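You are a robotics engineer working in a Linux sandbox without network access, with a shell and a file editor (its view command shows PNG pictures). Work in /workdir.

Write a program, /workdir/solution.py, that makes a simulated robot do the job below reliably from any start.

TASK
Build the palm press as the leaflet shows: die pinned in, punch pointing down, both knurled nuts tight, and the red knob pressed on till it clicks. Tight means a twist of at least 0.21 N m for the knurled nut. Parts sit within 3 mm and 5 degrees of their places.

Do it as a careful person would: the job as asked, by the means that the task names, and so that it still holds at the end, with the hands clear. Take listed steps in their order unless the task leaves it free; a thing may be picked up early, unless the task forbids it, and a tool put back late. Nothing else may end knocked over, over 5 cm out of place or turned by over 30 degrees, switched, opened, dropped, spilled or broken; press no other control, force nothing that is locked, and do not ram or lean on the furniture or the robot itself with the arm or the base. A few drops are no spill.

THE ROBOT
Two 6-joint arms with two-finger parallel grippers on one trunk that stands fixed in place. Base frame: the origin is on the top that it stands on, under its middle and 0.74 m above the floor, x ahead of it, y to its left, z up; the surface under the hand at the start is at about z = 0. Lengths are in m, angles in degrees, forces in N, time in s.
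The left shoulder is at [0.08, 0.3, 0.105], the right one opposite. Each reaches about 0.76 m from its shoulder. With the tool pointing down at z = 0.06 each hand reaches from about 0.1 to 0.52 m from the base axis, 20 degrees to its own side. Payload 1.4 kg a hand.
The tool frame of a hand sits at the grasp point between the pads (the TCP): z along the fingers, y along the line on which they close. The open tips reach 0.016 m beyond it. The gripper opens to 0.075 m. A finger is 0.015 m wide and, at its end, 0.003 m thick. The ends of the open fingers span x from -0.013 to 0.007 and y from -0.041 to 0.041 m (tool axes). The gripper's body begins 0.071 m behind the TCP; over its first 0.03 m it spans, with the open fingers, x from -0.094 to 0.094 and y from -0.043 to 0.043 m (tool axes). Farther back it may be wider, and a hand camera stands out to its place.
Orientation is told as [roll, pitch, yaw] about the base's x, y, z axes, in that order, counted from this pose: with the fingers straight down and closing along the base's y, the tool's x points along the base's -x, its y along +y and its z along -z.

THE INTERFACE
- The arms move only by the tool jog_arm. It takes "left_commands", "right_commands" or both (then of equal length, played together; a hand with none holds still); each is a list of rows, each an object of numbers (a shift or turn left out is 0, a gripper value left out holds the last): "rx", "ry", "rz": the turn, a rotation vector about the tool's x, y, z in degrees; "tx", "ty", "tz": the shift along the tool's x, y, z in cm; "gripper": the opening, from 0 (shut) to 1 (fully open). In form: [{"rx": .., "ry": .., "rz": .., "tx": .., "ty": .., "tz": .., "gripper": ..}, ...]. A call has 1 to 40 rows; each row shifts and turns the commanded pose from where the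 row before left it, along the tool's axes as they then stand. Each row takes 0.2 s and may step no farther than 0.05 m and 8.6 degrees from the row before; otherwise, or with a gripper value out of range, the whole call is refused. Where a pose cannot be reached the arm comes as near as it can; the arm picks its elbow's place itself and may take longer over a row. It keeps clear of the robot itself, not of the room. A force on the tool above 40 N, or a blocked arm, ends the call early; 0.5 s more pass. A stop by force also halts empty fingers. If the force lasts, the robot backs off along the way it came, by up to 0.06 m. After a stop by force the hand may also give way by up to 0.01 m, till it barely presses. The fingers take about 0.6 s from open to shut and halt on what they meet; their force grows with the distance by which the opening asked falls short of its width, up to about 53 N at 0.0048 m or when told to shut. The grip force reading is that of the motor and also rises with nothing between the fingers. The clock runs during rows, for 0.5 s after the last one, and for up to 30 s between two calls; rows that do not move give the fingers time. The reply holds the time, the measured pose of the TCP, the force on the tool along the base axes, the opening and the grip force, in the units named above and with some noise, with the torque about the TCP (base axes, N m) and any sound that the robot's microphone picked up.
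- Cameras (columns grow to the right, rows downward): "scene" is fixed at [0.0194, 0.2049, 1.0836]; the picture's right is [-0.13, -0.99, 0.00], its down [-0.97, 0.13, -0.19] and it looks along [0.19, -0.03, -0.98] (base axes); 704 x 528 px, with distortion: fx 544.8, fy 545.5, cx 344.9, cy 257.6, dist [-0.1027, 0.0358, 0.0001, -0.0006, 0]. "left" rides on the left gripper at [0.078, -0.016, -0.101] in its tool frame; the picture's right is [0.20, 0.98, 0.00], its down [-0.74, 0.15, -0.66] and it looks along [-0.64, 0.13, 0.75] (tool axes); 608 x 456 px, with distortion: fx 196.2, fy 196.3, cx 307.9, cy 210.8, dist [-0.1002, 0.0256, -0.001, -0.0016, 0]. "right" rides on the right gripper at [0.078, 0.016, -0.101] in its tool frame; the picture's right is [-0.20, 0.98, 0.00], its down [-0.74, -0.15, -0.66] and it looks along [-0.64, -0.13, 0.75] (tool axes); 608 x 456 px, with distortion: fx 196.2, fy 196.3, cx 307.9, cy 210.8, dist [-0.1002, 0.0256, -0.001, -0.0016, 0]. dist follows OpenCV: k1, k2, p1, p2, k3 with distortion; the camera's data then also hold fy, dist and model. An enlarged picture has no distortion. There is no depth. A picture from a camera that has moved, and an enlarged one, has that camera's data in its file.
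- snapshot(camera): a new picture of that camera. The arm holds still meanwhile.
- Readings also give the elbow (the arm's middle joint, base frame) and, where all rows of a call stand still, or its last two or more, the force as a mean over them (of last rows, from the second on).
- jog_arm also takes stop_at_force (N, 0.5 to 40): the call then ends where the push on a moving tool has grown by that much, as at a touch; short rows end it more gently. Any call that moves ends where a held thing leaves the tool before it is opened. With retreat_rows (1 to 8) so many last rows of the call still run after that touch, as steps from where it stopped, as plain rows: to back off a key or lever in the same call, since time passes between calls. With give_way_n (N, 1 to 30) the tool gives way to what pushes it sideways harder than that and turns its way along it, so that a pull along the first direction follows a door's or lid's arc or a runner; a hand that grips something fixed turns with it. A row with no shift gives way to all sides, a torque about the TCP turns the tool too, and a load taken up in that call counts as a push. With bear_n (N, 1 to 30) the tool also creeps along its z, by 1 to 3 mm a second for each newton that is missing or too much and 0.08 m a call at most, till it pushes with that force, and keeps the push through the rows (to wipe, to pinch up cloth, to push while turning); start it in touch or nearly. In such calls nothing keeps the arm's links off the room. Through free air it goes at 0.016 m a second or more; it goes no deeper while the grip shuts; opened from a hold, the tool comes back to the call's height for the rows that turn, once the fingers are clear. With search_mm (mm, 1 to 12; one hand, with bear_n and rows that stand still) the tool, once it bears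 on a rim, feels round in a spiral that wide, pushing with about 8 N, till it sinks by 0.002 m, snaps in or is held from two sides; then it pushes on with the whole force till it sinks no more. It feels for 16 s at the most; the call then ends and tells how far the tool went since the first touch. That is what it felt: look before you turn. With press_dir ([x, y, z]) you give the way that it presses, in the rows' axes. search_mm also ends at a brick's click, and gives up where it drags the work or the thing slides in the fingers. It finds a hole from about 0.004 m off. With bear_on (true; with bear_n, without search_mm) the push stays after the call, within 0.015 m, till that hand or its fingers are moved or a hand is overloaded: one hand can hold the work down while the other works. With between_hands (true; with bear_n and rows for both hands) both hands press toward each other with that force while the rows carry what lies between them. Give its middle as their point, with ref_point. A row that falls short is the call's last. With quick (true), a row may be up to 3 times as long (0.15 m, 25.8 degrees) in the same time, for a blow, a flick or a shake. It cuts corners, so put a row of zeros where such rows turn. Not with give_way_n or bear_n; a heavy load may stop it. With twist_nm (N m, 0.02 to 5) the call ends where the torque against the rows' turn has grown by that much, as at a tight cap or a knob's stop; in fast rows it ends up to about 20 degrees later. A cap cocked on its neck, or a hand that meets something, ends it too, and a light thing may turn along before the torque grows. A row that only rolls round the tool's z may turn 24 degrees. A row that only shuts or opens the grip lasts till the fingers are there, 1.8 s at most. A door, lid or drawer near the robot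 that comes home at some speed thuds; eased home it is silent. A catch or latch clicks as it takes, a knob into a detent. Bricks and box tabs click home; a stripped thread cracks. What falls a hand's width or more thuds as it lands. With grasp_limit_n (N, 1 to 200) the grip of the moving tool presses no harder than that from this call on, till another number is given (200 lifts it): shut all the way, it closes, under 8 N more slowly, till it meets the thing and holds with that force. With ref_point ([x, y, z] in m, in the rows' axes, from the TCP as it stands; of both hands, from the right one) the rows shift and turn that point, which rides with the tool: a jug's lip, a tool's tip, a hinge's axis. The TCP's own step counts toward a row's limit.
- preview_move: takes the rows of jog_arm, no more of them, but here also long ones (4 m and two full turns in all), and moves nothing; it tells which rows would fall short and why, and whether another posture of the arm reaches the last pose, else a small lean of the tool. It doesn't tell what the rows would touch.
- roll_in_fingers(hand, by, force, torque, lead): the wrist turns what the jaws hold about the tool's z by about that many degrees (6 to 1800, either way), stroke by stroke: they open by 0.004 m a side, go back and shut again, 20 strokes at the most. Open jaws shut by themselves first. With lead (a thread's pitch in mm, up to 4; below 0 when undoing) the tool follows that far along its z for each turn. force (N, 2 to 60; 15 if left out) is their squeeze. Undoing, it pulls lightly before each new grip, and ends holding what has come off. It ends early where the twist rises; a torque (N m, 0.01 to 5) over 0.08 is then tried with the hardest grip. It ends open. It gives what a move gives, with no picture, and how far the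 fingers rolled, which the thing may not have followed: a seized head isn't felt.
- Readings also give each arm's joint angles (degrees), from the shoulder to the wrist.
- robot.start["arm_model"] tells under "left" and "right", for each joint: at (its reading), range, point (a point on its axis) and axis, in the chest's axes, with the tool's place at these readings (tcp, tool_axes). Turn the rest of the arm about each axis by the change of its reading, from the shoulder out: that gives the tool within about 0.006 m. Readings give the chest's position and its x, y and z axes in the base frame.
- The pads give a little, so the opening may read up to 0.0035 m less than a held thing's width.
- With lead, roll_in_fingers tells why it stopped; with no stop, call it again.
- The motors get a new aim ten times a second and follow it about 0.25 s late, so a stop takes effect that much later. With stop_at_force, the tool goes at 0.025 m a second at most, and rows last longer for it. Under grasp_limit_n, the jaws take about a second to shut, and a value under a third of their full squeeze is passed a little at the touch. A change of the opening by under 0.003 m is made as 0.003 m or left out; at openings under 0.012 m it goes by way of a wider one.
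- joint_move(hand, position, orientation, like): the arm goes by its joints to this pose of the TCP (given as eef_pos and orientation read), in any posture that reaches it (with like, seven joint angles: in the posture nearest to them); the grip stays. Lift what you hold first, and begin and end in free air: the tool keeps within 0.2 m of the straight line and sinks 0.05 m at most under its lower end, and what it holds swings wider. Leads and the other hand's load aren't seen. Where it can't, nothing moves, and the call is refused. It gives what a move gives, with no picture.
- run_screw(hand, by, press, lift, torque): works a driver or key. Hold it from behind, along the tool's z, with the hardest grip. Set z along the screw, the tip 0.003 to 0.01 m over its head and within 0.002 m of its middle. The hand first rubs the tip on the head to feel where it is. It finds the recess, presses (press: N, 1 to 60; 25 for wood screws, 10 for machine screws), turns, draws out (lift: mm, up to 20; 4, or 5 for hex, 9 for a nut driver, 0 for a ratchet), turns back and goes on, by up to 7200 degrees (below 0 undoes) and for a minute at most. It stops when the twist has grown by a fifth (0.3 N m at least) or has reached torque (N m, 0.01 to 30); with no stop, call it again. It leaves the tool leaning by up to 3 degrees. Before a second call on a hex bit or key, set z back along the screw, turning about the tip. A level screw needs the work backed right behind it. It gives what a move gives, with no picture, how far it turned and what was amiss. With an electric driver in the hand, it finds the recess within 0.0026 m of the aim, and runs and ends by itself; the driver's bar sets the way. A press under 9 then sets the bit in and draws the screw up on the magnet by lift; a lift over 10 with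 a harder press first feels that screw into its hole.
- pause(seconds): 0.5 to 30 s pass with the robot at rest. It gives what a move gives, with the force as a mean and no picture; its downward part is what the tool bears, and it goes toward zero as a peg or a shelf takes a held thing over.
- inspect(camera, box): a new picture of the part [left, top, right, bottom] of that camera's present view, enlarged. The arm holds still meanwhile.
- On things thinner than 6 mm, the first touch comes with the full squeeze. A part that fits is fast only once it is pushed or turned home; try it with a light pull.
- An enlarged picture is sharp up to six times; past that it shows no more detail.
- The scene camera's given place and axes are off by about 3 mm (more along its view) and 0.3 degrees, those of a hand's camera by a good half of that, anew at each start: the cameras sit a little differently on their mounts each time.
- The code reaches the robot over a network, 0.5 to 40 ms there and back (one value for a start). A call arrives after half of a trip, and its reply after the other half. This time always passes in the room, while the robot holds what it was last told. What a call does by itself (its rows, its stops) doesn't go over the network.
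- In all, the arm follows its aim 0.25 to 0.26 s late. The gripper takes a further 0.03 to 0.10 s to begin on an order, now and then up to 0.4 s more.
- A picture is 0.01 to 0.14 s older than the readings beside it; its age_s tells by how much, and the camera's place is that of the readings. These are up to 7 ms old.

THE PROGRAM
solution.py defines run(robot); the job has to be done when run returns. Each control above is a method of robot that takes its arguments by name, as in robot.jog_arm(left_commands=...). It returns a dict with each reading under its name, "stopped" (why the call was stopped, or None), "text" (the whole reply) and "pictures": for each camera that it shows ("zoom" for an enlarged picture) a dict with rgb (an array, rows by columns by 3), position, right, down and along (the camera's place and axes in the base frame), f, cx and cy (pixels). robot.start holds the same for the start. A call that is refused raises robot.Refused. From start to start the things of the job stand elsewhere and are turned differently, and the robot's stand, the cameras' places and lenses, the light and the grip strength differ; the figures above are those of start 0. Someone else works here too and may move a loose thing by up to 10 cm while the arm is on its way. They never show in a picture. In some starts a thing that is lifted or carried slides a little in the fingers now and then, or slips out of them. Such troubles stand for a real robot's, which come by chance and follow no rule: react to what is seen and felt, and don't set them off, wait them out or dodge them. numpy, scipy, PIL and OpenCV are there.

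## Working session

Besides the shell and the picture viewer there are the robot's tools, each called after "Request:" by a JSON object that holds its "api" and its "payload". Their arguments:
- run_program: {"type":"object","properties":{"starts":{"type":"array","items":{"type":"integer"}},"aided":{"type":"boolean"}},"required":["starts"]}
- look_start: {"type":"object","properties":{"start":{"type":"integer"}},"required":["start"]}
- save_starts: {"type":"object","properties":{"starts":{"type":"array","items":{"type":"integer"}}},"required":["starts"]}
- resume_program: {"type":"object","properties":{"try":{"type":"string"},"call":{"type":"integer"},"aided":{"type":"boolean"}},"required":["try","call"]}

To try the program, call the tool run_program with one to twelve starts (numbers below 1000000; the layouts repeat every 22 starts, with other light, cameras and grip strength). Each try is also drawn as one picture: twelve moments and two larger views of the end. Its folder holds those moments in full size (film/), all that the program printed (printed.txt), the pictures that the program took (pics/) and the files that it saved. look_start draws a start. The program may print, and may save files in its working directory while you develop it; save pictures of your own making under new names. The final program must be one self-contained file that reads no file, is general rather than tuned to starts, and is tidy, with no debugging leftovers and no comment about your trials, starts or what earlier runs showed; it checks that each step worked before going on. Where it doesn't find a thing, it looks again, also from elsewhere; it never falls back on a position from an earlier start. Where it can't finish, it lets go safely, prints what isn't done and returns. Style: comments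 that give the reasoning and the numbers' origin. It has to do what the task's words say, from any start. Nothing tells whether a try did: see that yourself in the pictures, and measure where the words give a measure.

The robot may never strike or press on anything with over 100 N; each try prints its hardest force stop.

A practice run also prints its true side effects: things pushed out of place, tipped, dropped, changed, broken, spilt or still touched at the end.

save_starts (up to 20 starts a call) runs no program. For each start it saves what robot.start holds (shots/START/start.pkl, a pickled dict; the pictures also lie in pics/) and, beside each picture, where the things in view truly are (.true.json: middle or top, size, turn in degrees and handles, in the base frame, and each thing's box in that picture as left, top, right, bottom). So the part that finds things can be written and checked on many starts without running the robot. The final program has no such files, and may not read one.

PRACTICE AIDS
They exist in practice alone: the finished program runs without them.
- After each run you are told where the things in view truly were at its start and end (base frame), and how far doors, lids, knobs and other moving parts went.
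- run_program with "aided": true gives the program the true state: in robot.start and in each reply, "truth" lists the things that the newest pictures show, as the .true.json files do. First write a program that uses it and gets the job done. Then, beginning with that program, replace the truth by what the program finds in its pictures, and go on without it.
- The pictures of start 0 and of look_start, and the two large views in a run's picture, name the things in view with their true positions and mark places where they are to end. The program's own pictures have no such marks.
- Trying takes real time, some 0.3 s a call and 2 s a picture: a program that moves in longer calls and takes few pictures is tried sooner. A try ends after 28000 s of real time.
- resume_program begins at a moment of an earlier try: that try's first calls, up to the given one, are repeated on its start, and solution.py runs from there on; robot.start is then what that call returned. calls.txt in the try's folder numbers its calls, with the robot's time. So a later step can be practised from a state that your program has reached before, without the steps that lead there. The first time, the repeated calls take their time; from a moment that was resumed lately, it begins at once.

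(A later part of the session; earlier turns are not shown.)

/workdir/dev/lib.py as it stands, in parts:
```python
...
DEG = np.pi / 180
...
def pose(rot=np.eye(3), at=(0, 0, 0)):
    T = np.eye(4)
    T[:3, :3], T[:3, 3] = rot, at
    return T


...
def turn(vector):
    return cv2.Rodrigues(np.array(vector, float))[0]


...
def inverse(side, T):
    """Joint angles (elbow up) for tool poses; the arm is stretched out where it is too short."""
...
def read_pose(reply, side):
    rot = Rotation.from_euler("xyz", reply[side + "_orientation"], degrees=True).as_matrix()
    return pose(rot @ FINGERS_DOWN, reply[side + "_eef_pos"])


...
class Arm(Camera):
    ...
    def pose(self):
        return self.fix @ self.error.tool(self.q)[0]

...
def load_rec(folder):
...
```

```bash
cd /workdir/dev; cat src/90_job.py; cat src/25_things.py
```

```text
# ---------------------------------------------------------------- the job

def seats_of(table):
    """The leaflet's steps in their order, with heights from the sizes of the parts below each."""
    def on_posts(kind, z, entries, **options):
        return [Seat(table, kind, x, y, z, entries, **options) for x, y in POSTS]

    def holes(z):
        return [(0, POST_Y, z), (0, -POST_Y, z)]

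    # A ring meets first the stud's tip and then the post's shoulder, 21 mm lower.
    return [Seat(table, DIE, POST_X, 0, PLATE_TOP, [5.5], [(-18, 0, 0), (18, 0, 0)], hover=85),
            Seat(table, PIN, PIN_X, 0, 12.6, [17, 11.4], hover=75, flat=0.7),
            *on_posts(COLLAR, 24, [124, 103], slides=True),
            *on_posts(SPRING, 44, [104, 83], slides=True),
            Seat(table, RAM, POST_X, 0, 68, [64, 43], holes(16), flat=0.7),
            *on_posts(SPACER, 98, [50, 29], slides=True),
            Seat(table, CROSSHEAD, POST_X, 0, 128, [20], holes(0)),
            *on_posts(NUT, 140, [8], flat=0.03),
            Seat(table, ROD, POST_X, 0, 98, [42, 8], flat=0.7),
            Seat(table, KNOB, POST_X, 0, 171, [12], hover=8)]


def loose_ones(table, kind, near):
    """The parts of a kind that are still to go in; looks for one, first near a point, if none is known."""
    def known():
        return [thing for thing in table.best(kind) if not thing.built]

    if near is not None:
        look_over(table, [kind], near, 0.16)
    for _ in range(2):
        if not known():
            table.astray.add(kind)
            look_over(table, [kind])
    if not known():
        raise Trouble(f"no {kind.name} is to be seen")
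    # One that lies in the press has to be out of the way first.
    return [thing for thing in known() if table.floor(thing.middle)] or known()


def take(table, plan, thing):
    """Pick the part; a posture in which that went wrong is avoided from then on."""
    posture = plan.arm.error.joints(thing.T @ plan.grip.T)[0]
    try:
        pick(table, plan.arm, thing, plan.grip)
    except Trouble as trouble:
        if not isinstance(trouble, NotThere):
            plan.arm.shunned.append(posture)
        raise


def fetch(table, seat, near):
    """Take a part for this seat; one that no grip brings there is first set down another way.

    Returns the arm and the planned pose in the press.
    """
    for _ in range(6):
        loose, seatings = loose_ones(table, seat.kind, near), {}
        plan, thing = max(((plan_direct(table, thing, thing.T, seat, seatings), thing) for thing in loose),
                          key=lambda pair: pair[0].merit)
        relay = Plan()
        if plan.merit < 0.12:
            relay, other = max(((plan_relay(table, thing, seat, seatings), thing) for thing in loose),
                               key=lambda pair: pair[0].merit)
        for p, t in [(plan, thing)] + ([(relay, other)] if relay.merit else []): note("=====plan" if p is plan else "=====relay", kind=seat.kind, merit=p.merit * 1000, at=t.middle, lean=round(lean_of(t.T) / DEG), how=p.arm and (p.arm.side, p.grip.key[0], round(tilt_of(t.T @ p.grip.T) / DEG), round(heading_of(t.T @ p.grip.T) / DEG), round(tilt_of(p.goal @ p.grip.T) / DEG), round(heading_of(p.goal @ p.grip.T) / DEG), round(lean_of(p.goal) / DEG)), release=p.release)
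        # Each setting down that has not helped makes the next one worth less.
        if plan.merit > 0.3 ** (1 + len(seat.relays)) * relay.merit:
            take(table, plan, thing)
            return plan.arm, plan.goal
        if not relay.merit:
            break
        take(table, relay, other)
        seat.relays.append(apply(relay.goal, seat.kind.middle))
        near = set_down(table, relay.arm, relay.goal)
    raise NotThere(f"no grip brings the {seat.kind.name} to its place", thing)


def place(table, arm, seat, goal, release):
    """Build the held part in, let go of it and make sure by a picture that it sits."""
    thing = arm.held
    hover(table, arm, seat, goal)
    if seat.kind is NUT:
        screw_on(table, arm, seat, goal)
    elif seat.kind is KNOB:
        press_on(table, arm, seat, goal)
    else:
        insert(table, arm, seat, goal, release)
    let_go(table, arm, goal)
    confirm(table, arm, seat, thing, goal, seat.kind in (NUT, KNOB))


def confirm(table, arm, seat, thing, goal, fastened):
    """Count the part as built in if a picture shows it in its place; else note where it is."""
    thing.T = goal
    seen = seen_at(table, arm, thing, goal, seat.entries[0] + 5 * MM)
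    if seen is None and not fastened:
        table.astray.add(thing.kind)
        raise NotThere(f"the {thing.kind.name} is not seen in its place", thing)
    off = 0 if seen is None else norm(apply(seen, thing.kind.middle) - thing.middle)
    # A nut that has tightened and a knob that has clicked are home, and must not be pulled at.
    thing.built = fastened or off < 3 * MM and thing.kind not in (NUT, KNOB)
    if thing.kind is ROD or not thing.built:
        thing.T = seen
    if not thing.built:
        raise Trouble(f"the {thing.kind.name} sits loose, {off / MM:.0f} mm off its place")


def fell_home(table, seat, near):
    """Whether a part that slipped out right over its seat has dropped into it."""
    if norm(near[:2] - seat.T[:2, 3]) > 25 * MM:
        return False
    thing = Thing(seat.kind, seat.T)
    table.things.append(thing)
    confirm(table, min(table.arms, key=lambda arm: norm(arm.pose[:3, 3] - near)), seat, thing, seat.T, False)
    return True


def recover(table, trouble):
    """Bring the hands clear after a trouble. Returns where a part that is gone was last, and if it fell."""
    near, fell = None, False
    if isinstance(trouble, NotThere) and trouble.thing in table.things and trouble.thing is not table.base:
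        near = trouble.thing.middle
        table.things.remove(trouble.thing)
        table.disproved.append(trouble.thing)
    for arm in table.arms:
        if arm.held and not arm.holding:
            near, fell = table.lose(arm.held, apply(arm.pose @ arm.grip, arm.held.kind.middle)), True
            arm.held = None
        if table.clearance(arm, arm.q, arm.opening, table.standing(), arm.load)[0] < 15 * MM or arm.pose[2, 3] < 0.1:
            arm.go_slack()
            if not arm.held:
                arm.set_gap(max(arm.opening, arm.width + LET_GO))
            table.withdraw(arm)
            arm.go_slack()
    return near, fell


def build_in(table, seat):
    """One step of the leaflet, tried again after whatever went wrong."""
    near, misses, trouble = None, 0, None
    if seat.kind is KNOB:
        # The rod has play in its socket, so the knob goes to where its tip was seen.
        seat.T[:2, 3] = apply(table.best(ROD)[0].T, (0, 0, 85 * MM))[:2]
    for _ in range(12):
        try:
            if trouble:
                last, trouble = trouble, None
                (near, fell), misses = recover(table, last), misses + 1
                if fell and fell_home(table, seat, near):
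                    return
            arm, planned = next((arm for arm in table.arms if arm.held), None), []
            if arm is None:
                arm, goal = fetch(table, seat, near)
                planned, misses = [goal], 0
            merit, goal, release = plan_seating(table, arm, seat, Grip(inv(arm.grip), arm.width), arm.held, planned)
            note("seating", merit=merit * 1000, release=release)
            if merit and misses < 2:
                return place(table, arm, seat, goal, release)
            # It may be held another way than is thought, so it gets a close look before the next pick.
            table.astray.add(seat.kind)
            near = put_aside(table, arm)
        except (Trouble, table.scene.robot.Refused) as error:
            print(f"Trouble with the {seat.kind.name}: {error}.")
            note("TROUBLE", why=str(error))
            trouble = error
    if trouble:
        recover(table, trouble)
    raise Trouble(f"the {seat.kind.name} could not be built in")


def clear_hands(table):
    """Set down what is held and draw both arms in, as far as that can be done."""
    for arm in table.arms:
        try:
            if arm.held:
                put_aside(table, arm)
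            table.park(arm)
        except (Trouble, arm.robot.Refused) as trouble:
            print(f"The {arm.side} arm stays where it is: {trouble}.")


def run(robot):
    table, left = Table(robot), ["every part"]
    try:
        set_up(table)
        seats = seats_of(table)
        for number, seat in enumerate(seats):
            left = [later.kind.name for later in seats[number:]]
            save_state(table, number)
            build_in(table, seat)
        print("The press is built.")
    except Exception as trouble:    # whatever it was, the hands have to be cleared
        print(f"Stopped: {trouble}. Not built in: {', '.join(left)}.")
        note("STOP", why=traceback.format_exc()[-900:])
    clear_hands(table)


# ---------------------------------------------------------------- the things of the job
# Sizes were measured in enlarged pictures. A part's frame lies in the middle of its underside,
# as it sits in the finished press; the press's x points away from the robot.

class Kind:
    """A sort of thing.

    grips: (pinch point, closing axis, width, how far below that point the fingertips may go,
    liking from 0 to 1; the little liked ones are for places that leave the hand no choice);
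    rests: the other ways in which it can lie, as turns from upright (the slanted ones follow from
    the two edges that then touch the table); alike: the turns that leave it looking and working
    the same; weight: in N, from its size and metal, where it is enough to bend the arm.
    """

    def __init__(self, name, solids, count=1, grips=(), rests=(), alike=(), round_=False, weight=0.0):
        self.name, self.solids, self.count, self.round, self.weight = name, solids, count, round_, weight
        self.grips = [(np.array(point) * MM, np.eye(3)[axis], width * MM, below * MM, liking)
                      for point, axis, width, below, liking in grips]
        self.paint = next((solid.paint for solid in solids if solid.paint), None)
        self.corners = np.vstack([solid.corners for solid in solids])
        self.middle = (self.corners.min(0) + self.corners.max(0)) / 2
        self.painted = np.vstack([solid.corners for solid in solids if solid.paint == self.paint])
        self.radius = np.linalg.norm(self.corners - self.middle, axis=1).max()
        self.rests = [self.resting(rot) for rot in (np.eye(3), *rests)]
        self.alike = [pose(rot, self.middle - rot @ self.middle) for rot in (np.eye(3), *alike)]
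        self.skin = surface_points(solids, 6 * MM if grips else self.radius / 4)

    def resting(self, rot):
        """The pose on the table with this turn, its middle over the origin."""
        return pose(rot, [*-(rot @ self.middle)[:2], -(self.corners @ rot[2]).min()])


HALF_TURN, OVER, TOPPLED = rz(np.pi), ry(np.pi), ry(np.pi / 2)
POST_X, POST_Y, PIN_X, PLATE_TOP, POST_TOP, STUD_TOP = 12, 58, -26, 24, 127, 148
POSTS = [(POST_X, POST_Y), (POST_X, -POST_Y)]


def ring(name, diameter, height, rounding, paint):
    return Kind(name, [Cylinder(diameter, (rounding, height - rounding), paint), Circle(12.9, height),
                       Circle(12.9, 0, facing=-1)], count=2, round_=True,
                grips=[((0, 0, height / 2 + 1), 1, diameter, min(height / 2 - 2, 14), 1),
                       ((0, 0, height / 2), 2, height, 9, 1), ((0, 0, height - 3), 1, diameter, 6, 0.1)],
                rests=[TOPPLED], alike=[OVER])


BASE = Kind("press base", [
    Box((-54.9, 54.9), (-84.9, 84.9), (2.6, PLATE_TOP), "green"), Circle(8.6, PLATE_TOP, (PIN_X, 0)),
    Box((30.6, 36.7), (-28.7, 28.7), (PLATE_TOP, 29.3)),
    *(Box((-5.6, 30.6), side, (PLATE_TOP, 29.3)) for side in ((22.8, 28.7), (-28.7, -22.8))),
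    *(solid for at in POSTS for solid in (
        Cylinder(11.9, (PLATE_TOP, POST_TOP), at=at), Cylinder(7.85, (POST_TOP, 147.3), at=at),
        Circle(5.9, STUD_TOP, at)))])
BASE.rests = [np.eye(4)]
DIE = Kind("die", [
    Box((-18, 18), (-22, 22), (0, 19.7), "warm"), Box((-50, -18), (-12, 12), (0, 5.6), "warm"),
    Circle(9.2, 5.6, (-38, 0)), Circle(9.2, 0, (-38, 0), -1),
    Box((-4.2, 4.2), (-12.7, 12.7), (19.69, 19.7))],
    grips=[((-2, 0, 14.5), 1, 44, 7, 1), ((-2, 0, 9), 1, 44, 7, 1), ((-2, 0, 9.85), 2, 19.7, 7, 1),
           ((0, 0, 14.5), 0, 36, 7, 0.2)],
    rests=[OVER, TOPPLED, rx(np.pi / 2), rx(-np.pi / 2)], weight=2.5)
PIN = Kind("die pin", [Cylinder(16, (17, 33.75), "red", bevels=(0, 1.25)),
                       Cylinder(8, (1.3, 17), bevels=(1.3, 0))], round_=True,
           grips=[((0, 0, 27), 1, 16, 7.5, 1)], rests=[OVER, TOPPLED, ry(77 * DEG)])
COLLAR = ring("collar", 21.8, 20, 0.25, "warm")
SPRING = ring("spring", 20.5, 40, 1.1, "warm")
SPACER = ring("spacer", 22, 28, 0.4, "pale")
RAM = Kind("ram plate", [
    Box((-16, 16), (-75, 75), (16, 30), "pale"), Box((-4, 4), (-10, 10), (0, 16)),
    Cylinder(19.6, (30, 37.8), "pale"), Circle(13.6, 38),
    *(Circle(13.2, z, (0, y), facing) for y in (POST_Y, -POST_Y) for z, facing in ((30, 1), (16, -1)))],
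    grips=[((0, 0, 23), 0, 32, 10, 1), ((0, 0, 19), 2, 38, 10, 1), ((0, 0, 6), 1, 20, 7, 1),
           ((0, 0, 31.2), 1, 19.6, 0, 1), *(((0, y, 23), 0, 32, 10, 0.3) for y in (20, -20))],
    alike=[HALF_TURN], rests=[TOPPLED, rx(14.4 * DEG), OVER, ry(53 * DEG), ry(129 * DEG)], weight=1.7)
BY_SOCKET = 3       # the one grip of the ram plate that turns it upright from its side
CROSSHEAD = Kind("crosshead", [
    Box((-14.9, 14.9), (-74.9, 74.9), (0, 12), "green"),
    *(Circle(bore, z, (0, y), facing) for y, bore in ((POST_Y, 9.1), (0, 11), (-POST_Y, 9.1))
      for z, facing in ((12, 1), (0, -1)))],
    grips=[((0, 0, 8), 0, 30, 5.5, 1), *(((0, y, 8), 0, 30, 5.5, 0.2) for y in (20, -20)),
           ((0, 0, 6), 2, 12, 12, 1)],
    rests=[TOPPLED], alike=[HALF_TURN, OVER, OVER @ HALF_TURN], weight=3.5)
NUT = Kind("knurled nut", [
    Cylinder(29.6, (7.2, 17), "pale", bevels=(1, 1)), Circle(15.7, 18, paint="warm"), Circle(8.6, 17.4),
    Cylinder(15.9, (0.5, 6.2), "warm", bevels=(0.5, 0)), Circle(8.6, 0.6, facing=-1)], count=2, round_=True,
    grips=[((0, 0, 12), 1, 29, 8.5, 1)], rests=[OVER, TOPPLED, ry(44 * DEG)])
ROD = Kind("push rod", [Cylinder(9.85, (1, 73), bevels=(1, 0)), Cylinder(7.85, (73, 84), "warm", bevels=(0, 1))],
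           round_=True, grips=[((0, 0, 60), 1, 10, 12, 1)], rests=[TOPPLED])
KNOB = Kind("knob", [Cylinder(42, (15, 24), "red"), Cylinder(22, (0.2, 15), "red"),
                     Cylinder(30, (24, 27.5), "red", edges=False), Cylinder(14, (24, 30), "red", edges=False)],
            round_=True, grips=[((0, 0, 19.5), 1, 42, 10, 1)], rests=[OVER, TOPPLED, ry(56 * DEG)])
BLOCK = Kind("pin block", [Box((-50, 50), (-25, 25), (0, 22), "warm")], alike=[HALF_TURN])
REST = Kind("wooden rest", [Box((-30, 30), (-24, 24), (0, 6), "warm"),
                            *(Box(x, (-24, 24), (0, 24), "warm") for x in ((-42, -30), (30, 42)))],
            alike=[HALF_TURN])
# The leaflet stands like a desk calendar; it is known by its green "from above" panel.
LEAFLET = Kind("leaflet", [Box((0, 3), (-210, 210), (0, 297)), Box((-0.5, 0), (-174, -67), (13, 82), "green")])
LEAFLET.rests = [LEAFLET.resting(ry(27 * DEG))]
SPOOL = Kind("spool", [Cylinder(92, (86, 90), "warm"), Cylinder(92, (0, 86), edges=False)], round_=True)
ROLL = Kind("roll", [Cylinder(124, (0, 25), "warm")], round_=True)
PARTS = [DIE, PIN, COLLAR, SPRING, RAM, SPACER, CROSSHEAD, NUT, ROD, KNOB]
LOOSE = [*PARTS, BLOCK, REST, SPOOL, ROLL]


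class Thing:
    """One thing and where it is taken to be; `built` once it sits in the press."""

    def __init__(self, kind, T, score=2.0):
        self.kind, self.T, self.score, self.built = kind, T, score, False
        self.agreement = 0.0    # how well its edges fitted when it was last seen in the fingers

    @property
    def middle(self):
        return apply(self.T, self.kind.middle)

    @property
    def corners(self):
        return apply(self.T, self.kind.corners)

    @property
    def skin(self):
        return apply(self.T, self.kind.skin)

    def overlaps(self, other):
        """Whether they take the same room; the rod has a fifth of its length in its block."""
        return (norm(self.middle - other.middle) < self.kind.radius + other.kind.radius
                and max(np.mean(a.distance(b.skin) < 2 * MM) for a, b in ((self, other), (other, self))) > 0.3)

    def distance(self, points):
        local = apply(inv(self.T), points)
        return np.min([solid.distance(local) for solid in self.kind.solids
                       if not isinstance(solid, Circle)], axis=0)
```

```bash
cd /workdir/dev; cat o_pin.py | head -40; cat tl.sh; for r in 125 130 128; do echo == $r; grep -n "TROUBLE" ../runs/036_start$r/log.txt | cut -c1-200; done
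```

```text
from lib import *
run,a,b=sys.argv[1],int(sys.argv[2]),int(sys.argv[3]);name=sys.argv[4] if len(sys.argv)>4 else 'die pin';other=sys.argv[5] if len(sys.argv)>5 else 'brass die'
last=None
for n,nm,kw,r in load_rec('/workdir/runs/'+run):
    if not a<=n<=b: continue
    ts=[(np.round(np.array(t['centre'])*1000).astype(int).tolist(),round(t['yaw']),t['tilt']) for t in r.get('truth',[]) if name in t['name'] or other==t['name']]
    if ts!=last: print(n,nm[:4],*ts)
    last=ts
#!/bin/bash
# tl.sh RUN from to : log lines between two call numbers
awk -v a=$2 -v b=$3 '$1>=a && $1<=b' /workdir/runs/$1/log.txt | grep -v "${4:-guess#}" | awk '{k=$2;sub(/#.*/,"",k); if(k=="base"&&$1==p)next; p=(k=="base")?$1:-1; print}' | cut -c1-${5:-200}
== 125
521:849 TROUBLE  why=the push rod has slid off
== 130
156:235 TROUBLE  why=the die pin has slid off
477:706 TROUBLE  why=the left arm stopped: stopped in row 6 (left hand): the held thing left the tool; the commanded pose is now the measured one
== 128
434:711 TROUBLE  why=the nut is no longer on its stud
447:729 TROUBLE  why=the knurled nut is not seen in its place
```

```bash
cd /workdir/dev; cat src/45_hand.py
```

```text
# ---------------------------------------------------------------- the hand's shape (tool frame)
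# From the robot's description, with the wedge of the fingers measured in pictures of the hand.

TIP_DEPTH = 16 * MM


def finger(sign):
    """One finger, in two convex pieces, with its pad in the plane y = 0."""
    def piece(*profile):
        return Wedge([(x, sign * y, z) for x, z in profile
                      for y in (0, np.interp(z, (-48, 0, 16), (26, 8, 3)))])
    return [piece((7, 16), (-7, 16), (-46, -30), (-62, -48), (-62, -64), (7, -64), (7, -48)),
            piece((-46, -30), (-96, -52), (-96, -64), (-46, -64), (-46, -48))]


FINGERS = {sign: finger(sign) for sign in (1, -1)}
FINGER_SKIN = {sign: surface_points(pieces) for sign, pieces in FINGERS.items()}
HAND_BODY = [Box((-96, 8), (-43, 43), (-88, -64)), Box((-96, -70), (-15, 15), (-110, -88)),
             Cylinder(58, (-140, -88), at=(-44, 0))]


def camera_mount(side):
    y = -16 * MIRROR[side]
    return [Box((63, 96), (y - 14, y + 14), (-122, -88)),
            Wedge([(x, middle + dy, z + dz) for x, middle, z in ((-15, 0, -120), (78, y, -110))
                   for dy in (-5, 5) for dz in (-5, 5)])]


BODY_SKIN = {side: surface_points(HAND_BODY + camera_mount(side), 7 * MM) for side in MIRROR}
LINK_RADIUS = 0.045


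def hand_skin(side, gap):
    return np.vstack([FINGER_SKIN[sign] + [0, sign * gap / 2, 0] for sign in FINGERS]
                     + [BODY_SKIN[side]])


def link_points(joints):
    """Centres of the balls that stand for the upper arm, the forearm and the wrist."""
    share = np.linspace(0, 1, 7)[:, None]
    return np.concatenate([joints[:, k, None] + share * (joints[:, k + 1] - joints[:, k])[:, None]
                           for k in range(3)], axis=1)


# ---------------------------------------------------------------- cameras and arms

class Barred(Trouble):
    """The robot keeps the hand short of its aim, to stay clear of itself."""


class Camera:
    def __init__(self, robot, name):
        self.robot, self.name = robot, name
        self.lens = Picture(robot.start["pictures"][name])
        self.grey = table_colour(self.lens)

    def place(self, picture):
        """Give the picture the best known pose of the camera."""
        picture.grey, picture.hiders = self.grey, []
        return picture

    def view(self):
        """The camera's whole field as it is now, without taking a picture."""
        return self.place(self.lens)

    def snapshot(self):
        return self.place(Picture(self.robot.snapshot(camera=self.name)["pictures"][self.name]))

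    def enlarge(self, low, high):
        """The part of the field between two pixels, but enlarged no more than the sharp six times."""
        size = self.lens.size
        half = np.minimum(np.maximum((high - low) / 2, size / 12), size / 2)
        middle = np.clip((low + high) / 2, half, size - half)
        box = [int(v) for v in np.r_[middle - half, middle + half]]
        return self.place(Picture(self.robot.inspect(camera=self.name, box=box)["pictures"]["zoom"]))

    def look(self, points, border=8):
        """An enlarged picture of these points and `border` pixels round them."""
        pixels = np.clip(self.view().project(points), 0, self.lens.size)
        return self.enlarge(pixels.min(0) - border, pixels.max(0) + border)


class Arm(Camera):
    """One arm with its hand and camera. Poses here are true poses, not readings."""

    def __init__(self, robot, side):
        super().__init__(robot, side)
        self.side, self.sounds, self.shunned = side, [], []
        self.held, self.grip, self.width = None, None, 0.0    # a part, its pose in the tool's frame
        self.take_readings(robot.start)
        self.command = read_pose(robot.start, side)
        self.error = ArmError(side, inv(self.command) @ self.lens.read)
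        self.fix = np.eye(4)    # what the last picture showed beyond self.error, good near here
        # Friction: a joint moves only once its command leads it by bias +- slack. These are
        # first guesses; both are learnt from each free move.
        self.bias, self.slack = np.zeros(6), np.array([0.3, 0.55, 0.45, 0.6, 0.45, 0.4]) * DEG

    def take_readings(self, reply):
        self.reply = reply
        self.sounds += re.findall(r"\w+", " ".join(re.findall(r"heard:(.*)", reply.get("text", ""))))
        self.q = inverse(self.side, read_pose(reply, self.side))[0]
        self.opening = reply[self.side + "_finger_gap"]

    @property
    def pose(self):
        return self.fix @ self.error.tool(self.q)[0]

    @property
    def load(self):
        """Points of the held part, in the tool's frame."""
        return None if self.held is None else apply(self.grip, self.held.kind.skin)

    @property
    def holding(self):
        """The pads give, so the opening reads up to 3.5 mm less than the part's width."""
        return -5 * MM < self.opening - self.width < 2 * MM

    def lifting(self, q, force):
        """How far the commands have to lead the joints q to lift the held part with this force."""
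        heights = (forward(self.side, q + 1e-4 * np.eye(7, 6))[0] @ self.grip)[:, 2, 3]
        return force * (heights[:6] - heights[6]) / 1e-4 / STIFFNESS

    def bearing(self, q):
        """The lead that the held part's weight takes."""
        return self.lifting(q, self.held.kind.weight) if self.held else np.zeros(6)

    @property
    def lead(self):
        return inverse(self.side, self.command)[0] - self.q - self.bearing(self.q)

    @property
    def push(self):
        """How far below the hand it is commanded, less its sag; the arm gives about 0.85 N a mm."""
        unloaded = forward(self.side, self.q + self.bias + self.bearing(self.q))[0][0]
        return unloaded[2, 3] - self.command[2, 3]

    def height_over(self, T):
        """How far the held part is above the pose T."""
        return (self.pose @ self.grip)[2, 3] - T[2, 3]

    def joints(self, T):
        return self.error.joints(inv(self.fix) @ T)

    def view(self, tool=None):
        """The camera's whole field, with the tool as it stands or at this pose."""
        return self.place(self.lens, tool)

    def place(self, picture, tool=None):
        tool = self.pose if tool is None else tool
        picture.T, picture.grey, picture.rough = tool @ self.error.seat(), self.grey, not self.error.sightings
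        picture.hiders = [(HAND_BODY, tool)] + [
            (pieces, tool @ shift(y=sign * (self.opening / 2 - MM))) for sign, pieces in FINGERS.items()]
        return picture

    def send(self, aims, gaps=None, **options):
        """Command these joint angles, one row each. Returns why the robot stopped, if it did."""
        rows, now = [], self.command
        aims = np.clip(aims, JOINT_LOW + 0.5 * DEG, JOINT_HIGH - 0.5 * DEG)
        for k, T in enumerate(forward(self.side, aims)[0]):
            step = inv(now) @ T
            pieces = int(max(norm(step[:3, 3]) / 0.048, norm(turn_of(step[:3, :3])) / (8.4 * DEG))) + 1
            for piece in range(pieces):
                goal = nudged(now, between(now, T) / (pieces - piece))
                step, now = inv(now) @ goal, goal
                numbers = np.r_[step[:3, 3] * 100, turn_of(step[:3, :3]) / DEG]
                row = dict(zip(("tx", "ty", "tz", "rx", "ry", "rz"), map(float, numbers)))
                if gaps is not None:
                    row["gripper"] = float(np.clip(gaps[k] / FULL_GAP, 0, 1))
                rows.append((row, goal))
        for first in range(0, len(rows), 40):
            batch = rows[first:first + 40]
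            self.take_readings(self.robot.jog_arm(
                **{self.side + "_commands": [row for row, _ in batch]}, **options))
            self.command = batch[-1][1]
            if why := self.reply["stopped"]:
                self.command = read_pose(self.reply, self.side)
                return why
            if "out of reach" in self.reply["text"]:
                self.go_slack()
                return "out of reach"
        return None

    def with_lead(self, path, free=True):
        """Commands that take the joints along `path` in spite of their friction."""
        q, lead, aims = self.q, self.lead, []
        for goal in path:
            way = np.where(np.abs(goal - q) > 0.04 * DEG, goal - q, 0)
            sense, beyond = np.sign(way), (lead - self.bias) * np.sign(way)
            # A joint that already pushes the right way keeps its lead, so that errors add up
            # till it moves. One that turns back takes up most of its slack, but not all.
            pushing = (beyond > 0.6 * self.slack) & ((np.abs(way) < 1.5 * DEG) | (not free))
            taken_up = np.where(np.abs(way) < 0.5 * DEG, 0.6, 0.85) * self.slack
            lead = np.where((sense == 0) | pushing, lead, self.bias + sense * taken_up)
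            q = q + way
            aims.append(q + lead + self.bearing(q))
        return np.array(aims)

    def follow(self, path, gaps=None, free=True):
        """Move through rows of joint angles; `free` says that the hand touches nothing."""
        path = np.atleast_2d(path)
        if joint_room(path).min() < 0:
            raise Trouble(f"the {self.side} arm cannot reach there")
        before = np.vstack([self.q, path])[max(0, len(path) - 3)]
        # The arm needs two still rows more than a call gives it to come fully to rest.
        rows = [*range(len(path)), -1, -1]
        why = self.send(self.with_lead(path, free)[rows], None if gaps is None else gaps[rows])
        if why:
            raise (Barred if why == "out of reach" else Trouble)(f"the {self.side} arm stopped: {why}")
        if free:
            moved = np.abs(self.q - before) > 0.25 * DEG
            sense = np.sign(self.q - before)
            surprise = np.where(moved, self.lead - self.bias - sense * self.slack, 0)
            surprise = np.clip(surprise, -DEG, DEG)
            self.bias += 0.4 * surprise
            self.slack = np.clip(self.slack + 0.1 * sense * surprise, 0.1 * DEG, 1.5 * DEG)

    def line(self, T, step=12 * MM, gap=None, free=True):
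        """Move the tool straight to T."""
        start = self.pose
        way = between(start, T)
        n = int(max(norm(way[:3]) / step, norm(way[3:]) / (5 * DEG))) + 1
        path = self.joints([nudged(start, way * (k + 1) / n) for k in range(n)])
        self.follow(path, None if gap is None else np.full(n, gap), free)

    def settle(self, T, within, points=((0, 0, 0),)):
        """Nudge the joints till these points of the tool lie within so much of their places.

        Friction leaves each nudge about 0.6 mm off at random, but the arm stays where it stops.
        An arm that is still 4 mm off after two nudges is up against something.
        """
        for nudge in range(8):
            off = np.linalg.norm((apply(self.pose, points) - apply(T, points)) * [1, 1, 0.6], axis=1).max()
            if off < within:
                return
            if off > 4 * MM and nudge >= 2 and np.abs(self.lead - self.bias).max() > 2 * DEG:
                raise Trouble(f"the {self.side} hand is held {off / MM:.0f} mm off its aim")
            self.follow(self.joints(T))

    def set_gap(self, gap, speed=10 * MM):
        """Move the fingers by at most `speed` a row, with the arm still."""
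        n = int(abs(gap - self.opening) / speed) + 1
        gaps = np.r_[np.linspace(self.opening, gap, n + 1)[1:], gap]
        self.send(np.tile(inverse(self.side, self.command), (n + 1, 1)), gaps)

    def go_slack(self):
        """Command the pose that the hand has: it stops pushing, and the command is known again."""
        self.command = read_pose(self.reply, self.side)
        # Right at the robot's own body this is refused; it is asked again once the hand is clear.
        with contextlib.suppress(self.robot.Refused):
            self.take_readings(self.robot.joint_move(
                hand=self.side, position=self.reply[self.side + "_eef_pos"],
                orientation=self.reply[self.side + "_orientation"],
                like=self.reply[self.side + "_joint angles"]))

    def feel_for_hole(self):
        """With the held part on a rim: the robot's spiral search, pressing straight down."""
        self.go_slack()
        self.take_readings(self.robot.jog_arm(
            **{self.side + "_commands": [{}] * 3}, bear_n=8, search_mm=4,
            press_dir=[float(v) for v in -self.pose[2, :3]]))
        self.go_slack()
```

```bash
cd /workdir/dev; ./tl.sh 036_start125 815 870 "guess#" 230; python3 o_pin.py 036_start125 820 850 "push rod" "ram plate" | cut -c1-200; echo; ./tl.sh 036_start130 195 240 "guess#" 230;  python3 o_pin.py 036_start130 195 240 | cut -c1-200
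```

```text
815 base#238 press base ag=0.86 moved=[-0.06 -0.02 -0.12  0.01  0.   -0.01]
824 start  off=[-0.64  0.31  0.85 -0.01  0.16  0.2 ]
825 lower  aim=41.4mm off=[ 1.32 -0.79  1.03 -0.3  -0.12  0.19] force=[3.4, -2.8, 4.9] push=-0.0mm
826 lower  aim=38.4mm off=[ 0.6  -1.58  4.06 -0.65 -0.6  -0.09] force=[3.4, -2.9, 6.4] push=4.2mm
827 lower  aim=38.4mm off=[ 0.81 -0.9   3.33 -0.59 -0.53  0.01] force=[0.7, -1.5, 5.8] push=10.2mm
829 held#239 push rod ag=0.85 moved=[-0.38  0.26  0.13  0.06  0.1  -0.  ] grip=[ 6.13 -0.19 21.36]
830 base#240 press base ag=0.86 moved=[-0.04 -0.17  0.21 -0.07 -0.02  0.02]
835 start  off=[-0.29 -0.1  -0.02 -0.04  0.11  0.05]
836 lower  aim=40.5mm off=[ 0.44 -0.63  2.67  0.03 -0.09 -0.09] force=[3.9, -2.4, 4.0] push=1.6mm
837 lower  aim=39.1mm off=[ 0.38 -0.35  3.53 -0.68 -0.66 -0.04] force=[1.7, -2.5, 5.6] push=5.3mm
838 lower  aim=38.7mm off=[ 0.09 -0.43  3.49 -0.68 -0.66 -0.04] force=[-0.5, 0.6, 4.0] push=11.3mm
840 held#241 push rod ag=0.90 moved=[ 0.23 -0.17  0.1  -0.19 -0.27 -0.  ] grip=[ 6.06 -0.19 21.27]
841 base#242 press base ag=0.85 moved=[ 0.32  0.17  0.09  0.03 -0.11  0.1 ]
843 start  off=[0.1  0.22 0.18 0.08 0.02 0.06]
844 lower  aim=40.7mm off=[ 1.14 -0.77  2.82 -0.19 -0.27  0.15] force=[3.0, -2.2, 4.1] push=2.3mm
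845 lower  aim=39.5mm off=[ 0.88 -0.95  3.25 -0.63 -0.82 -0.13] force=[-1.2, 1.3, -1.4] push=5.8mm
846 lower  aim=38.7mm off=[ 1.19 -0.54  3.71 -0.69 -0.76  0.04] force=[-0.2, -0.8, 2.2] push=10.8mm
849 felt  off=[ 9.56 -8.21 43.21 -8.06 -8.66 -0.09] text=None
849 TROUBLE  why=the push rod has slid off
852 seating  merit=930.60 release=0.00
854 held#243 push rod ag=0.62 moved=[ 0.81  0.45  0.78  1.33  0.15 -0.01] grip=[ 4.83  0.09 20.89]
855 base#244 press base ag=0.82 moved=[ 0.02 -0.15 -0.22  0.01 -0.04  0.13]
857 lower  aim=46.0mm off=[ 0.45  0.69  1.11  0.15 -0.06  0.18] force=[3.7, -3.8, 2.8] push=-0.2mm
858 held#245 push rod ag=0.95 moved=[-7.38  6.17  0.2   4.83  5.84 -0.03] grip=[ 8.65 -0.23 19.66]
859 base#246 press base ag=0.81 moved=[-0.44 -0.09 -0.37  0.03  0.13 -0.11]
863 start  off=[-0.04 -0.24 -0.16  0.01  0.03 -0.05]
864 lower  aim=40.3mm off=[ 0.41 -0.66  1.96 -0.13 -0.11 -0.05] force=[3.3, -2.3, 3.9] push=1.9mm
865 lower  aim=38.3mm off=[ 0.6  -0.56  3.5  -0.55 -0.53 -0.06] force=[1.9, -2.2, 5.4] push=5.5mm
866 lower  aim=37.8mm off=[ 0.7  -0.48  3.61 -0.42 -0.53 -0.01] force=[0.6, -0.2, 5.5] push=11.2mm
868 held#247 push rod ag=0.93 moved=[-0.14  0.08  0.12 -0.14 -0.08  0.  ] grip=[ 8.83 -0.24 19.43]
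869 base#248 press base ag=0.82 moved=[ 0.46  0.26  0.12  0.05 -0.14  0.1 ]
820 jog_ ([296, 80, 87], -90, 0) ([299, 80, 184], -29, 1)
822 jog_ ([296, 80, 87], -90, 0) ([300, 79, 186], -29, 0)
823 jog_ ([296, 80, 87], -90, 0) ([299, 79, 184], -29, 1)
824 jog_ ([296, 80, 87], -90, 0) ([298, 80, 185], -29, 1)
825 jog_ ([296, 80, 87], -90, 0) ([300, 79, 183], -29, 1)
826 jog_ ([296, 80, 87], -90, 0) ([299, 79, 182], -29, 0)
828 jog_ ([296, 80, 87], -90, 0) ([299, 80, 183], -29, 1)
831 jog_ ([296, 80, 87], -90, 0) ([299, 80, 184], -29, 1)
833 jog_ ([296, 80, 87], -90, 0) ([299, 80, 184], -30, 1)
834 jog_ ([296, 80, 87], -90, 0) ([299, 80, 184], -29, 1)
836 jog_ ([296, 80, 87], -90, 0) ([300, 80, 183], -29, 1)
837 jog_ ([296, 80, 87], -90, 0) ([299, 80, 182], -29, 0)
839 jog_ ([296, 80, 87], -90, 0) ([300, 80, 183], -29, 1)
842 jog_ ([296, 80, 87], -90, 0) ([299, 80, 183], -29, 1)
843 jog_ ([296, 80, 87], -90, 0) ([299, 80, 184], -29, 1)
844 jog_ ([296, 80, 87], -90, 0) ([300, 80, 183], -29, 1)
845 jog_ ([296, 80, 87], -90, 0) ([299, 80, 182], -29, 0)
848 jog_ ([297, 80, 87], -90, 0) ([299, 80, 182], -29, 2)

196 held#104 die pin ag=0.76 moved=[-0.49 -0.34  0.4  -0.14 -0.33 -0.  ] grip=[ 6.68 -0.16 20.38]
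198 base#105 press base ag=0.76 moved=[ 0.05 -1.16 -1.07  0.   -0.11  0.08]
200 lower  aim=76.4mm off=[ 0.34  0.32  0.9  -0.09 -0.06  0.01] force=[-0.6, 3.9, 2.8] push=0.9mm
201 lower  aim=62.3mm off=[-0.14 -0.05 -0.21 -0.09 -0.05  0.01] force=[-0.1, 1.9, 2.1] push=0.8mm
202 lower  aim=47.1mm off=[-0.3   0.24  0.43  0.34  0.09 -0.14] force=[-0.9, 0.2, 1.9] push=5.3mm
203 lower  aim=32.5mm off=[-0.45  0.91 -1.26  0.06  0.04  0.11] force=[-0.1, 1.1, 1.1] push=3.9mm
204 lower  aim=21.0mm off=[-0.61 -0.98  1.42  0.06  0.04  0.01] force=[0.5, -0.3, 1.3] push=5.3mm
205 held#107 die pin ag=0.81 moved=[ 0.39  0.06 -0.3  -0.31  0.02  0.  ] grip=[ 6.47 -0.22 20.86]
206 base#108 press base ag=0.88 moved=[-0.56 -0.58  0.49 -0.04  0.03  0.01]
209 start  off=[-0.13  0.23 -0.73 -0.01 -0.21  0.16]
210 lower  aim=14.8mm off=[ 0.13  0.07  1.5   0.07 -0.17 -0.09] force=[0.1, 1.3, 2.1] push=4.2mm
211 lower  aim=12.3mm off=[ 1.24  1.2   2.98  0.44 -0.29 -0.13] force=[-0.4, 0.6, 1.6] push=7.1mm
213 held#109 die pin ag=0.80 moved=[-0.1  -0.09  0.03 -0.13  0.11 -0.  ] grip=[ 6.53 -0.23 20.79]
214 base#110 press base ag=0.90 moved=[ 0.37 -0.15 -0.08 -0.02  0.03 -0.04]
222 start  off=[ 0.11  0.08  0.17 -0.08 -0.03  0.07]
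223 lower  aim=15.7mm off=[-0.12  1.79  4.26  0.3  -0.15  0.22] force=[0.2, 0.6, 1.6] push=8.0mm
225 held#111 die pin ag=0.79 moved=[ 0.05 -0.03 -0.02 -0.07 -0.08  0.  ] grip=[ 6.52 -0.25 20.82]
226 base#112 press base ag=0.88 moved=[-0.75 -0.03  0.16 -0.05  0.06  0.12]
231 start  off=[ 0.02 -0.16  0.69  0.   -0.04 -0.01]
232 lower  aim=16.2mm off=[ 1.21  2.69  3.91  0.55 -0.29 -0.01] force=[-0.6, 0.3, 2.5] push=8.0mm
235 felt  off=[ 5.67 11.02 16.85  9.16 -5.19 -1.7 ] text=None
235 TROUBLE  why=the die pin has slid off
238 seating  merit=767.96 release=0.00
240 held#113 die pin ag=0.76 moved=[-0.24 -0.28  0.14 -0.12  0.32 -0.  ] grip=[ 6.69 -0.25 20.54]
195 jog_ ([231, 31, 34], -91, 0) ([207, 29, 125], -26, 1)
199 jog_ ([231, 31, 34], -91, 0) ([207, 30, 122], -26, 0)
200 jog_ ([231, 31, 34], -91, 0) ([207, 30, 108], -26, 0)
201 jog_ ([231, 31, 34], -91, 0) ([207, 29, 93], -26, 0)
202 jog_ ([231, 31, 34], -91, 0) ([207, 29, 79], -26, 1)
203 jog_ ([231, 31, 34], -91, 0) ([207, 30, 62], -26, 0)
204 jog_ ([231, 31, 34], -91, 0) ([207, 28, 54], -26, 0)
207 jog_ ([231, 31, 34], -91, 0) ([208, 30, 50], -26, 0)
208 jog_ ([231, 31, 34], -91, 0) ([207, 29, 48], -26, 0)
209 jog_ ([231, 31, 34], -91, 0) ([208, 29, 49], -26, 1)
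210 jog_ ([231, 31, 34], -91, 0) ([208, 29, 47], -27, 1)
211 jog_ ([231, 31, 34], -91, 0) ([208, 31, 46], -27, 1)
212 jog_ ([231, 30, 34], -90, 0) ([208, 28, 48], -27, 1)
215 jog_ ([231, 30, 34], -90, 0) ([208, 29, 50], -27, 1)
216 jog_ ([231, 30, 34], -90, 0) ([208, 31, 50], -26, 1)
217 jog_ ([231, 30, 34], -90, 0) ([208, 29, 50], -26, 1)
218 jog_ ([231, 30, 34], -90, 0) ([207, 27, 50], -27, 1)
219 jog_ ([231, 30, 34], -90, 0) ([207, 28, 50], -27, 1)
220 jog_ ([231, 30, 34], -90, 0) ([208, 30, 51], -27, 1)
221 jog_ ([231, 30, 34], -90, 0) ([208, 30, 51], -26, 1)
222 jog_ ([231, 30, 34], -90, 0) ([208, 29, 51], -26, 1)
223 jog_ ([231, 30, 34], -90, 0) ([208, 31, 51], -26, 1)
224 jog_ ([231, 30, 34], -90, 0) ([207, 29, 52], -26, 1)
227 jog_ ([231, 30, 34], -90, 0) ([209, 33, 53], -26, 1)
228 jog_ ([231, 30, 34], -90, 0) ([208, 30, 50], -27, 1)
229 jog_ ([231, 30, 34], -90, 0) ([207, 29, 50], -27, 1)
230 jog_ ([231, 30, 34], -90, 0) ([207, 28, 50], -27, 1)
231 jog_ ([231, 30, 34], -90, 0) ([208, 29, 51], -27, 1)
232 jog_ ([231, 30, 34], -90, 0) ([209, 32, 51], -27, 1)
234 jog_ ([231, 31, 34], -91, 0) ([212, 37, 48], -29, 11)
235 join ([231, 31, 34], -91, 0) ([212, 38, 48], -29, 11)
237 jog_ ([231, 31, 34], -91, 0) ([212, 39, 78], -29, 11)
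239 jog_ ([231, 31, 34], -91, 0) ([208, 30, 126], 3, 1)
```

```bash
cd /workdir/dev; ./tl.sh 036_start128 680 735 "guess#" 230; python3 o_pin.py 036_start128 680 735 "knurled nut" "xx" | cut -c1-200
```

```text
685 shut  gap=28.3mm force=55.30 aim=[ 0.48  0.45 -0.29 -0.01 -0.06 -0.04] pulled=[-0.52 -0.38  1.9  -0.06 -0.06  0.05]
686 held#223 knurled nut ag=0.69 moved=[-0.97 -0.59  0.8  -0.23 -0.    0.  ] grip=[ 2.86  0.3  12.98]
687 seating  merit=788.04 release=0.00
689 held#224 knurled nut ag=0.78 moved=[-0.05 -0.02  0.02  0.03  0.04 -0.  ] grip=[ 2.88  0.34 12.95]
691 base#225 press base ag=0.89 moved=[ 0.81 -0.52 -0.05 -0.09  0.01 -0.21]
693 held#227 knurled nut ag=0.75 moved=[-0.   -0.01  0.01 -0.01  0.01  0.  ] grip=[ 2.89  0.35 12.94]
695 base#228 press base ag=0.90 moved=[-0.45  0.28 -0.04 -0.07  0.04  0.08]
703 start  off=[-0.17  0.42 -0.35  0.   -0.06  0.01]
704 lower  aim=7.1mm off=[ 1.51  2.17  2.91  0.62 -0.45  0.03] force=[3.5, 2.4, 1.1] push=0.9mm
705 lower  aim=7.1mm off=[ 0.98  1.08  0.86  0.41 -0.12  0.05] force=[3.4, 1.4, 4.0] push=8.7mm
706 lower  aim=4.9mm off=[ 0.72  1.47  3.19  0.41 -0.2   0.09] force=[1.2, 1.9, 2.7] push=5.2mm
707 lower  aim=5.1mm off=[ 0.85  1.35  2.95  0.82 -0.52  0.08] force=[3.3, 2.6, 4.7] push=8.5mm
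707 on stud  by=8.1mm
708 stroke  total=107.91 tq=0.06 why=None off=[   2.63    0.65    8.38    1.35    0.31 -107.9 ]
711 TROUBLE  why=the nut is no longer on its stud
717 base#230 press base ag=0.81 moved=[-0.39  0.77 -0.05  0.03 -0.02  0.25]
718 after#232 knurled nut ag=30.5mm off=[ 0.01  0.11  0.52 -0.38  0.03 -0.  ] shown=0.94
719 after#233 knurled nut ag=82.2mm off=[ 0.55  3.83  5.16 -0.28  0.16  0.  ] shown=0.94
722 base#234 press base ag=0.72 moved=[ 1.49  0.09 -0.39 -0.03  0.05 -0.02]
723 after#236 knurled nut ag=34.3mm off=[ 0.52 -0.57  0.64  0.15  0.41 -0.  ] shown=0.97
724 after#237 knurled nut ag=79.7mm off=[ 0.21 -4.21  4.96 -0.11  0.27  0.  ] shown=0.97
727 base#238 press base ag=0.86 moved=[-0.21 -0.81 -0.53  0.01 -0.1   0.13]
728 after#240 knurled nut ag=151.6mm off=[ 0.55 -0.62  1.05  0.9  -0.91 -0.  ] shown=0.95
729 after#241 knurled nut ag=0.24 off=[3.8  0.28 4.16 0.38 1.15 0.  ] shown=0.95
729 TROUBLE  why=the knurled nut is not seen in its place
734 lookout  side=right q=[ 52.   9.  70.  84.  90. -99.] gain=38 of=41 lack=[]
734 =====plan knurled nut merit=615.05 at=[314.77 191.     8.82] lean=0 how=('left', 0, 40, -105, 40, -30, 0) release=0.00
680 jog_ ([297, 138, 149], 101, 0) ([533, -221, 9], 175, 0)
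685 jog_ ([297, 138, 149], 101, 0) ([532, -221, 9], 175, 0)
687 jog_ ([297, 138, 149], 101, 0) ([530, -221, 48], 175, 1)
688 jog_ ([297, 138, 149], 101, 0) ([298, 21, 167], -140, 0)
690 insp ([297, 138, 149], 101, 0) ([298, 21, 167], -140, 1)
692 jog_ ([297, 138, 149], 101, 0) ([297, 24, 167], -140, 0)
696 jog_ ([297, 138, 149], 101, 0) ([297, 22, 157], -140, 0)
699 jog_ ([297, 138, 149], 101, 0) ([297, 23, 164], -140, 1)
700 jog_ ([297, 138, 149], 101, 0) ([296, 22, 159], -140, 0)
701 jog_ ([297, 138, 149], 101, 0) ([299, 24, 159], -140, 1)
702 jog_ ([297, 138, 149], 101, 0) ([298, 24, 159], -140, 1)
703 jog_ ([297, 138, 149], 101, 0) ([298, 23, 159], -140, 1)
704 jog_ ([297, 138, 149], 101, 0) ([299, 25, 159], -140, 1)
705 jog_ ([297, 138, 149], 101, 0) ([298, 24, 157], -140, 1)
707 jog_ ([297, 138, 149], 101, 0) ([298, 24, 157], -140, 2)
708 jog_ ([297, 138, 149], 101, 0) ([301, 22, 157], 112, 1)
709 jog_ ([297, 138, 149], 101, 0) ([311, 158, 39], -65, 90)
710 jog_ ([297, 138, 149], 101, 0) ([331, 199, 9], 168, 0)
```

```bash
cd /workdir/dev; cat > o_j.py <<'EOF'
from lib import *
run,a,b,side=sys.argv[1],int(sys.argv[2]),int(sys.argv[3]),sys.argv[4]
np.set_printoptions(precision=2,suppress=True,linewidth=200)
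cmd=None;lastq=None
rec=load_rec('/workdir/runs/'+run)
for n,nm,kw,r in rec:
    if side+'_eef_pos' not in r: continue
    T=read_pose(r,side)
    if cmd is None: cmd=T
    if nm=='jog_arm' and kw.get(side+'_commands'):
        for row in kw[side+'_commands']:
            cmd=cmd@pose(turn(np.array([row.get(k,0) for k in('rx','ry','rz')])*DEG),np.array([row.get(k,0) for k in('tx','ty','tz')])/100)
        if r['stopped'] or kw.get('bear_n'): cmd=T
    if nm=='joint_move' and kw['hand']==side: cmd=T if lastq is None else lastT
    q=inverse(side,T)[0]
    if a<=n<=b and nm=='jog_arm':
        qc=inverse(side,cmd)[0]
        print(n,'dq',(q-lastq)/DEG,'dcmd',(qc-lastc)/DEG,'lead',(qc-q)/DEG,'dxyz',(T[:3,3]-lastT[:3,3])*1000)
    lastq=q;lastT=T;lastc=inverse(side,cmd)[0]
    if n==b: print('q',q/DEG)
EOF
grep "=====plan die pin" ../runs/036_start130/log.txt | cut -c1-200; python3 o_j.py 036_start130 199 232 left
```

```text
179 =====plan die pin merit=614.63 at=[326.73  14.02  17.54] lean=0 how=('right', 0, 30, 60, 30, 60, 0) release=0.00
199 dq [ 0.   -0.09  0.08 -0.1   0.    0.  ] dcmd [0. 0. 0. 0. 0. 0.] lead [-0.84 -0.33 -0.19  0.52 -0.61 -0.03] dxyz [0.  0.  0.1]
200 dq [ 0.11  0.03 -0.05  0.02  0.12  0.17] dcmd [0. 0. 0. 0. 0. 0.] lead [-0.95 -0.36 -0.14  0.5  -0.73 -0.2 ] dxyz [ 0.2 -0.2  0.1]
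201 dq [ 0.    0.02 -0.04  0.03  0.    0.  ] dcmd [0. 0. 0. 0. 0. 0.] lead [-0.95 -0.38 -0.1   0.47 -0.73 -0.2 ] dxyz [0.  0.  0.1]
202 dq [ 0.    0.02 -0.04  0.03  0.    0.  ] dcmd [0. 0. 0. 0. 0. 0.] lead [-0.95 -0.4  -0.06  0.45 -0.73 -0.2 ] dxyz [0.  0.  0.1]
203 dq [ 0.    0.02 -0.04  0.03  0.    0.  ] dcmd [0. 0. 0. 0. 0. 0.] lead [-0.95 -0.41 -0.01  0.42 -0.73 -0.2 ] dxyz [0.  0.  0.1]
204 dq [ 0.    0.02 -0.04  0.03  0.    0.  ] dcmd [0. 0. 0. 0. 0. 0.] lead [-0.95 -0.43  0.03  0.4  -0.73 -0.2 ] dxyz [0.  0.  0.1]
207 dq [-0.01 -0.02  0.01  0.01 -0.01 -0.01] dcmd [0. 0. 0. 0. 0. 0.] lead [-0.93 -0.41  0.02  0.39 -0.72 -0.19] dxyz [-0.1  0.   0. ]
208 dq [ 0.   -0.09  0.08 -0.1   0.    0.  ] dcmd [0. 0. 0. 0. 0. 0.] lead [-0.93 -0.33 -0.07  0.49 -0.72 -0.19] dxyz [0.  0.  0.1]
209 dq [0. 0. 0. 0. 0. 0.] dcmd [0. 0. 0. 0. 0. 0.] lead [-0.93 -0.33 -0.07  0.49 -0.72 -0.19] dxyz [0. 0. 0.]
210 dq [-0.12  0.05 -0.09  0.05 -0.07 -0.1 ] dcmd [0. 0. 0. 0. 0. 0.] lead [-0.82 -0.37  0.03  0.44 -0.65 -0.09] dxyz [-0.1  0.4  0.2]
211 dq [ 0.03 -0.01  0.01  0.    0.02  0.02] dcmd [0. 0. 0. 0. 0. 0.] lead [-0.84 -0.37  0.02  0.44 -0.67 -0.12] dxyz [ 0.  -0.1  0. ]
212 dq [ 0.    0.02 -0.04  0.03  0.    0.  ] dcmd [0. 0. 0. 0. 0. 0.] lead [-0.84 -0.38  0.06  0.42 -0.67 -0.12] dxyz [0.  0.  0.1]
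215 dq [-0.03  0.01 -0.01 -0.   -0.02 -0.02] dcmd [0. 0. 0. 0. 0. 0.] lead [-0.82 -0.39  0.07  0.42 -0.65 -0.09] dxyz [0.  0.1 0. ]
216 dq [ 0.    0.02 -0.04  0.03  0.    0.  ] dcmd [0. 0. 0. 0. 0. 0.] lead [-0.82 -0.41  0.11  0.39 -0.65 -0.09] dxyz [0.  0.  0.1]
217 dq [ 0.03 -0.01  0.01  0.    0.02  0.02] dcmd [0. 0. 0. 0. 0. 0.] lead [-0.84 -0.4   0.1   0.39 -0.67 -0.12] dxyz [ 0.  -0.1  0. ]
218 dq [-0.03  0.02 -0.05  0.02 -0.02 -0.02] dcmd [0. 0. 0. 0. 0. 0.] lead [-0.82 -0.42  0.15  0.37 -0.65 -0.09] dxyz [0.  0.1 0.1]
219 dq [-0.01 -0.02  0.01  0.01 -0.01 -0.01] dcmd [0. 0. 0. 0. 0. 0.] lead [-0.8  -0.41  0.14  0.36 -0.65 -0.08] dxyz [-0.1  0.   0. ]
220 dq [ 0.03 -0.01  0.01  0.    0.02  0.02] dcmd [0. 0. 0. 0. 0. 0.] lead [-0.83 -0.4   0.13  0.36 -0.66 -0.11] dxyz [ 0.  -0.1  0. ]
221 dq [ 0.    0.02 -0.05  0.02  0.06  0.08] dcmd [0. 0. 0. 0. 0. 0.] lead [-0.83 -0.42  0.18  0.34 -0.72 -0.19] dxyz [0.  0.1 0.1]
222 dq [0. 0. 0. 0. 0. 0.] dcmd [0. 0. 0. 0. 0. 0.] lead [-0.83 -0.42  0.18  0.34 -0.72 -0.19] dxyz [0. 0. 0.]
223 dq [ 0.03 -0.01  0.01  0.    0.02  0.02] dcmd [0. 0. 0. 0. 0. 0.] lead [-0.86 -0.42  0.18  0.33 -0.74 -0.21] dxyz [ 0.  -0.1  0. ]
224 dq [ 0.    0.02 -0.04  0.03  0.    0.  ] dcmd [0. 0. 0. 0. 0. 0.] lead [-0.86 -0.43  0.22  0.31 -0.74 -0.21] dxyz [0.  0.  0.1]
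227 dq [0. 0. 0. 0. 0. 0.] dcmd [0. 0. 0. 0. 0. 0.] lead [-0.86 -0.43  0.22  0.31 -0.74 -0.21] dxyz [0. 0. 0.]
228 dq [ 0.   -0.1   0.13 -0.12  0.    0.  ] dcmd [0. 0. 0. 0. 0. 0.] lead [-0.86 -0.33  0.09  0.43 -0.74 -0.21] dxyz [0. 0. 0.]
229 dq [-0.01 -0.   -0.03  0.03 -0.01 -0.01] dcmd [0. 0. 0. 0. 0. 0.] lead [-0.85 -0.33  0.12  0.4  -0.74 -0.2 ] dxyz [-0.1  0.   0.1]
230 dq [0. 0. 0. 0. 0. 0.] dcmd [0. 0. 0. 0. 0. 0.] lead [-0.85 -0.33  0.12  0.4  -0.74 -0.2 ] dxyz [0. 0. 0.]
231 dq [0. 0. 0. 0. 0. 0.] dcmd [0. 0. 0. 0. 0. 0.] lead [-0.85 -0.33  0.12  0.4  -0.74 -0.2 ] dxyz [0. 0. 0.]
232 dq [-0.1  -0.   -0.03  0.03 -0.16 -0.08] dcmd [0. 0. 0. 0. 0. 0.] lead [-0.75 -0.33  0.15  0.37 -0.58 -0.12] dxyz [-0.1  0.   0.1]
q [-24.2  -12.46  74.24  82.41  89.48   0.81]
```

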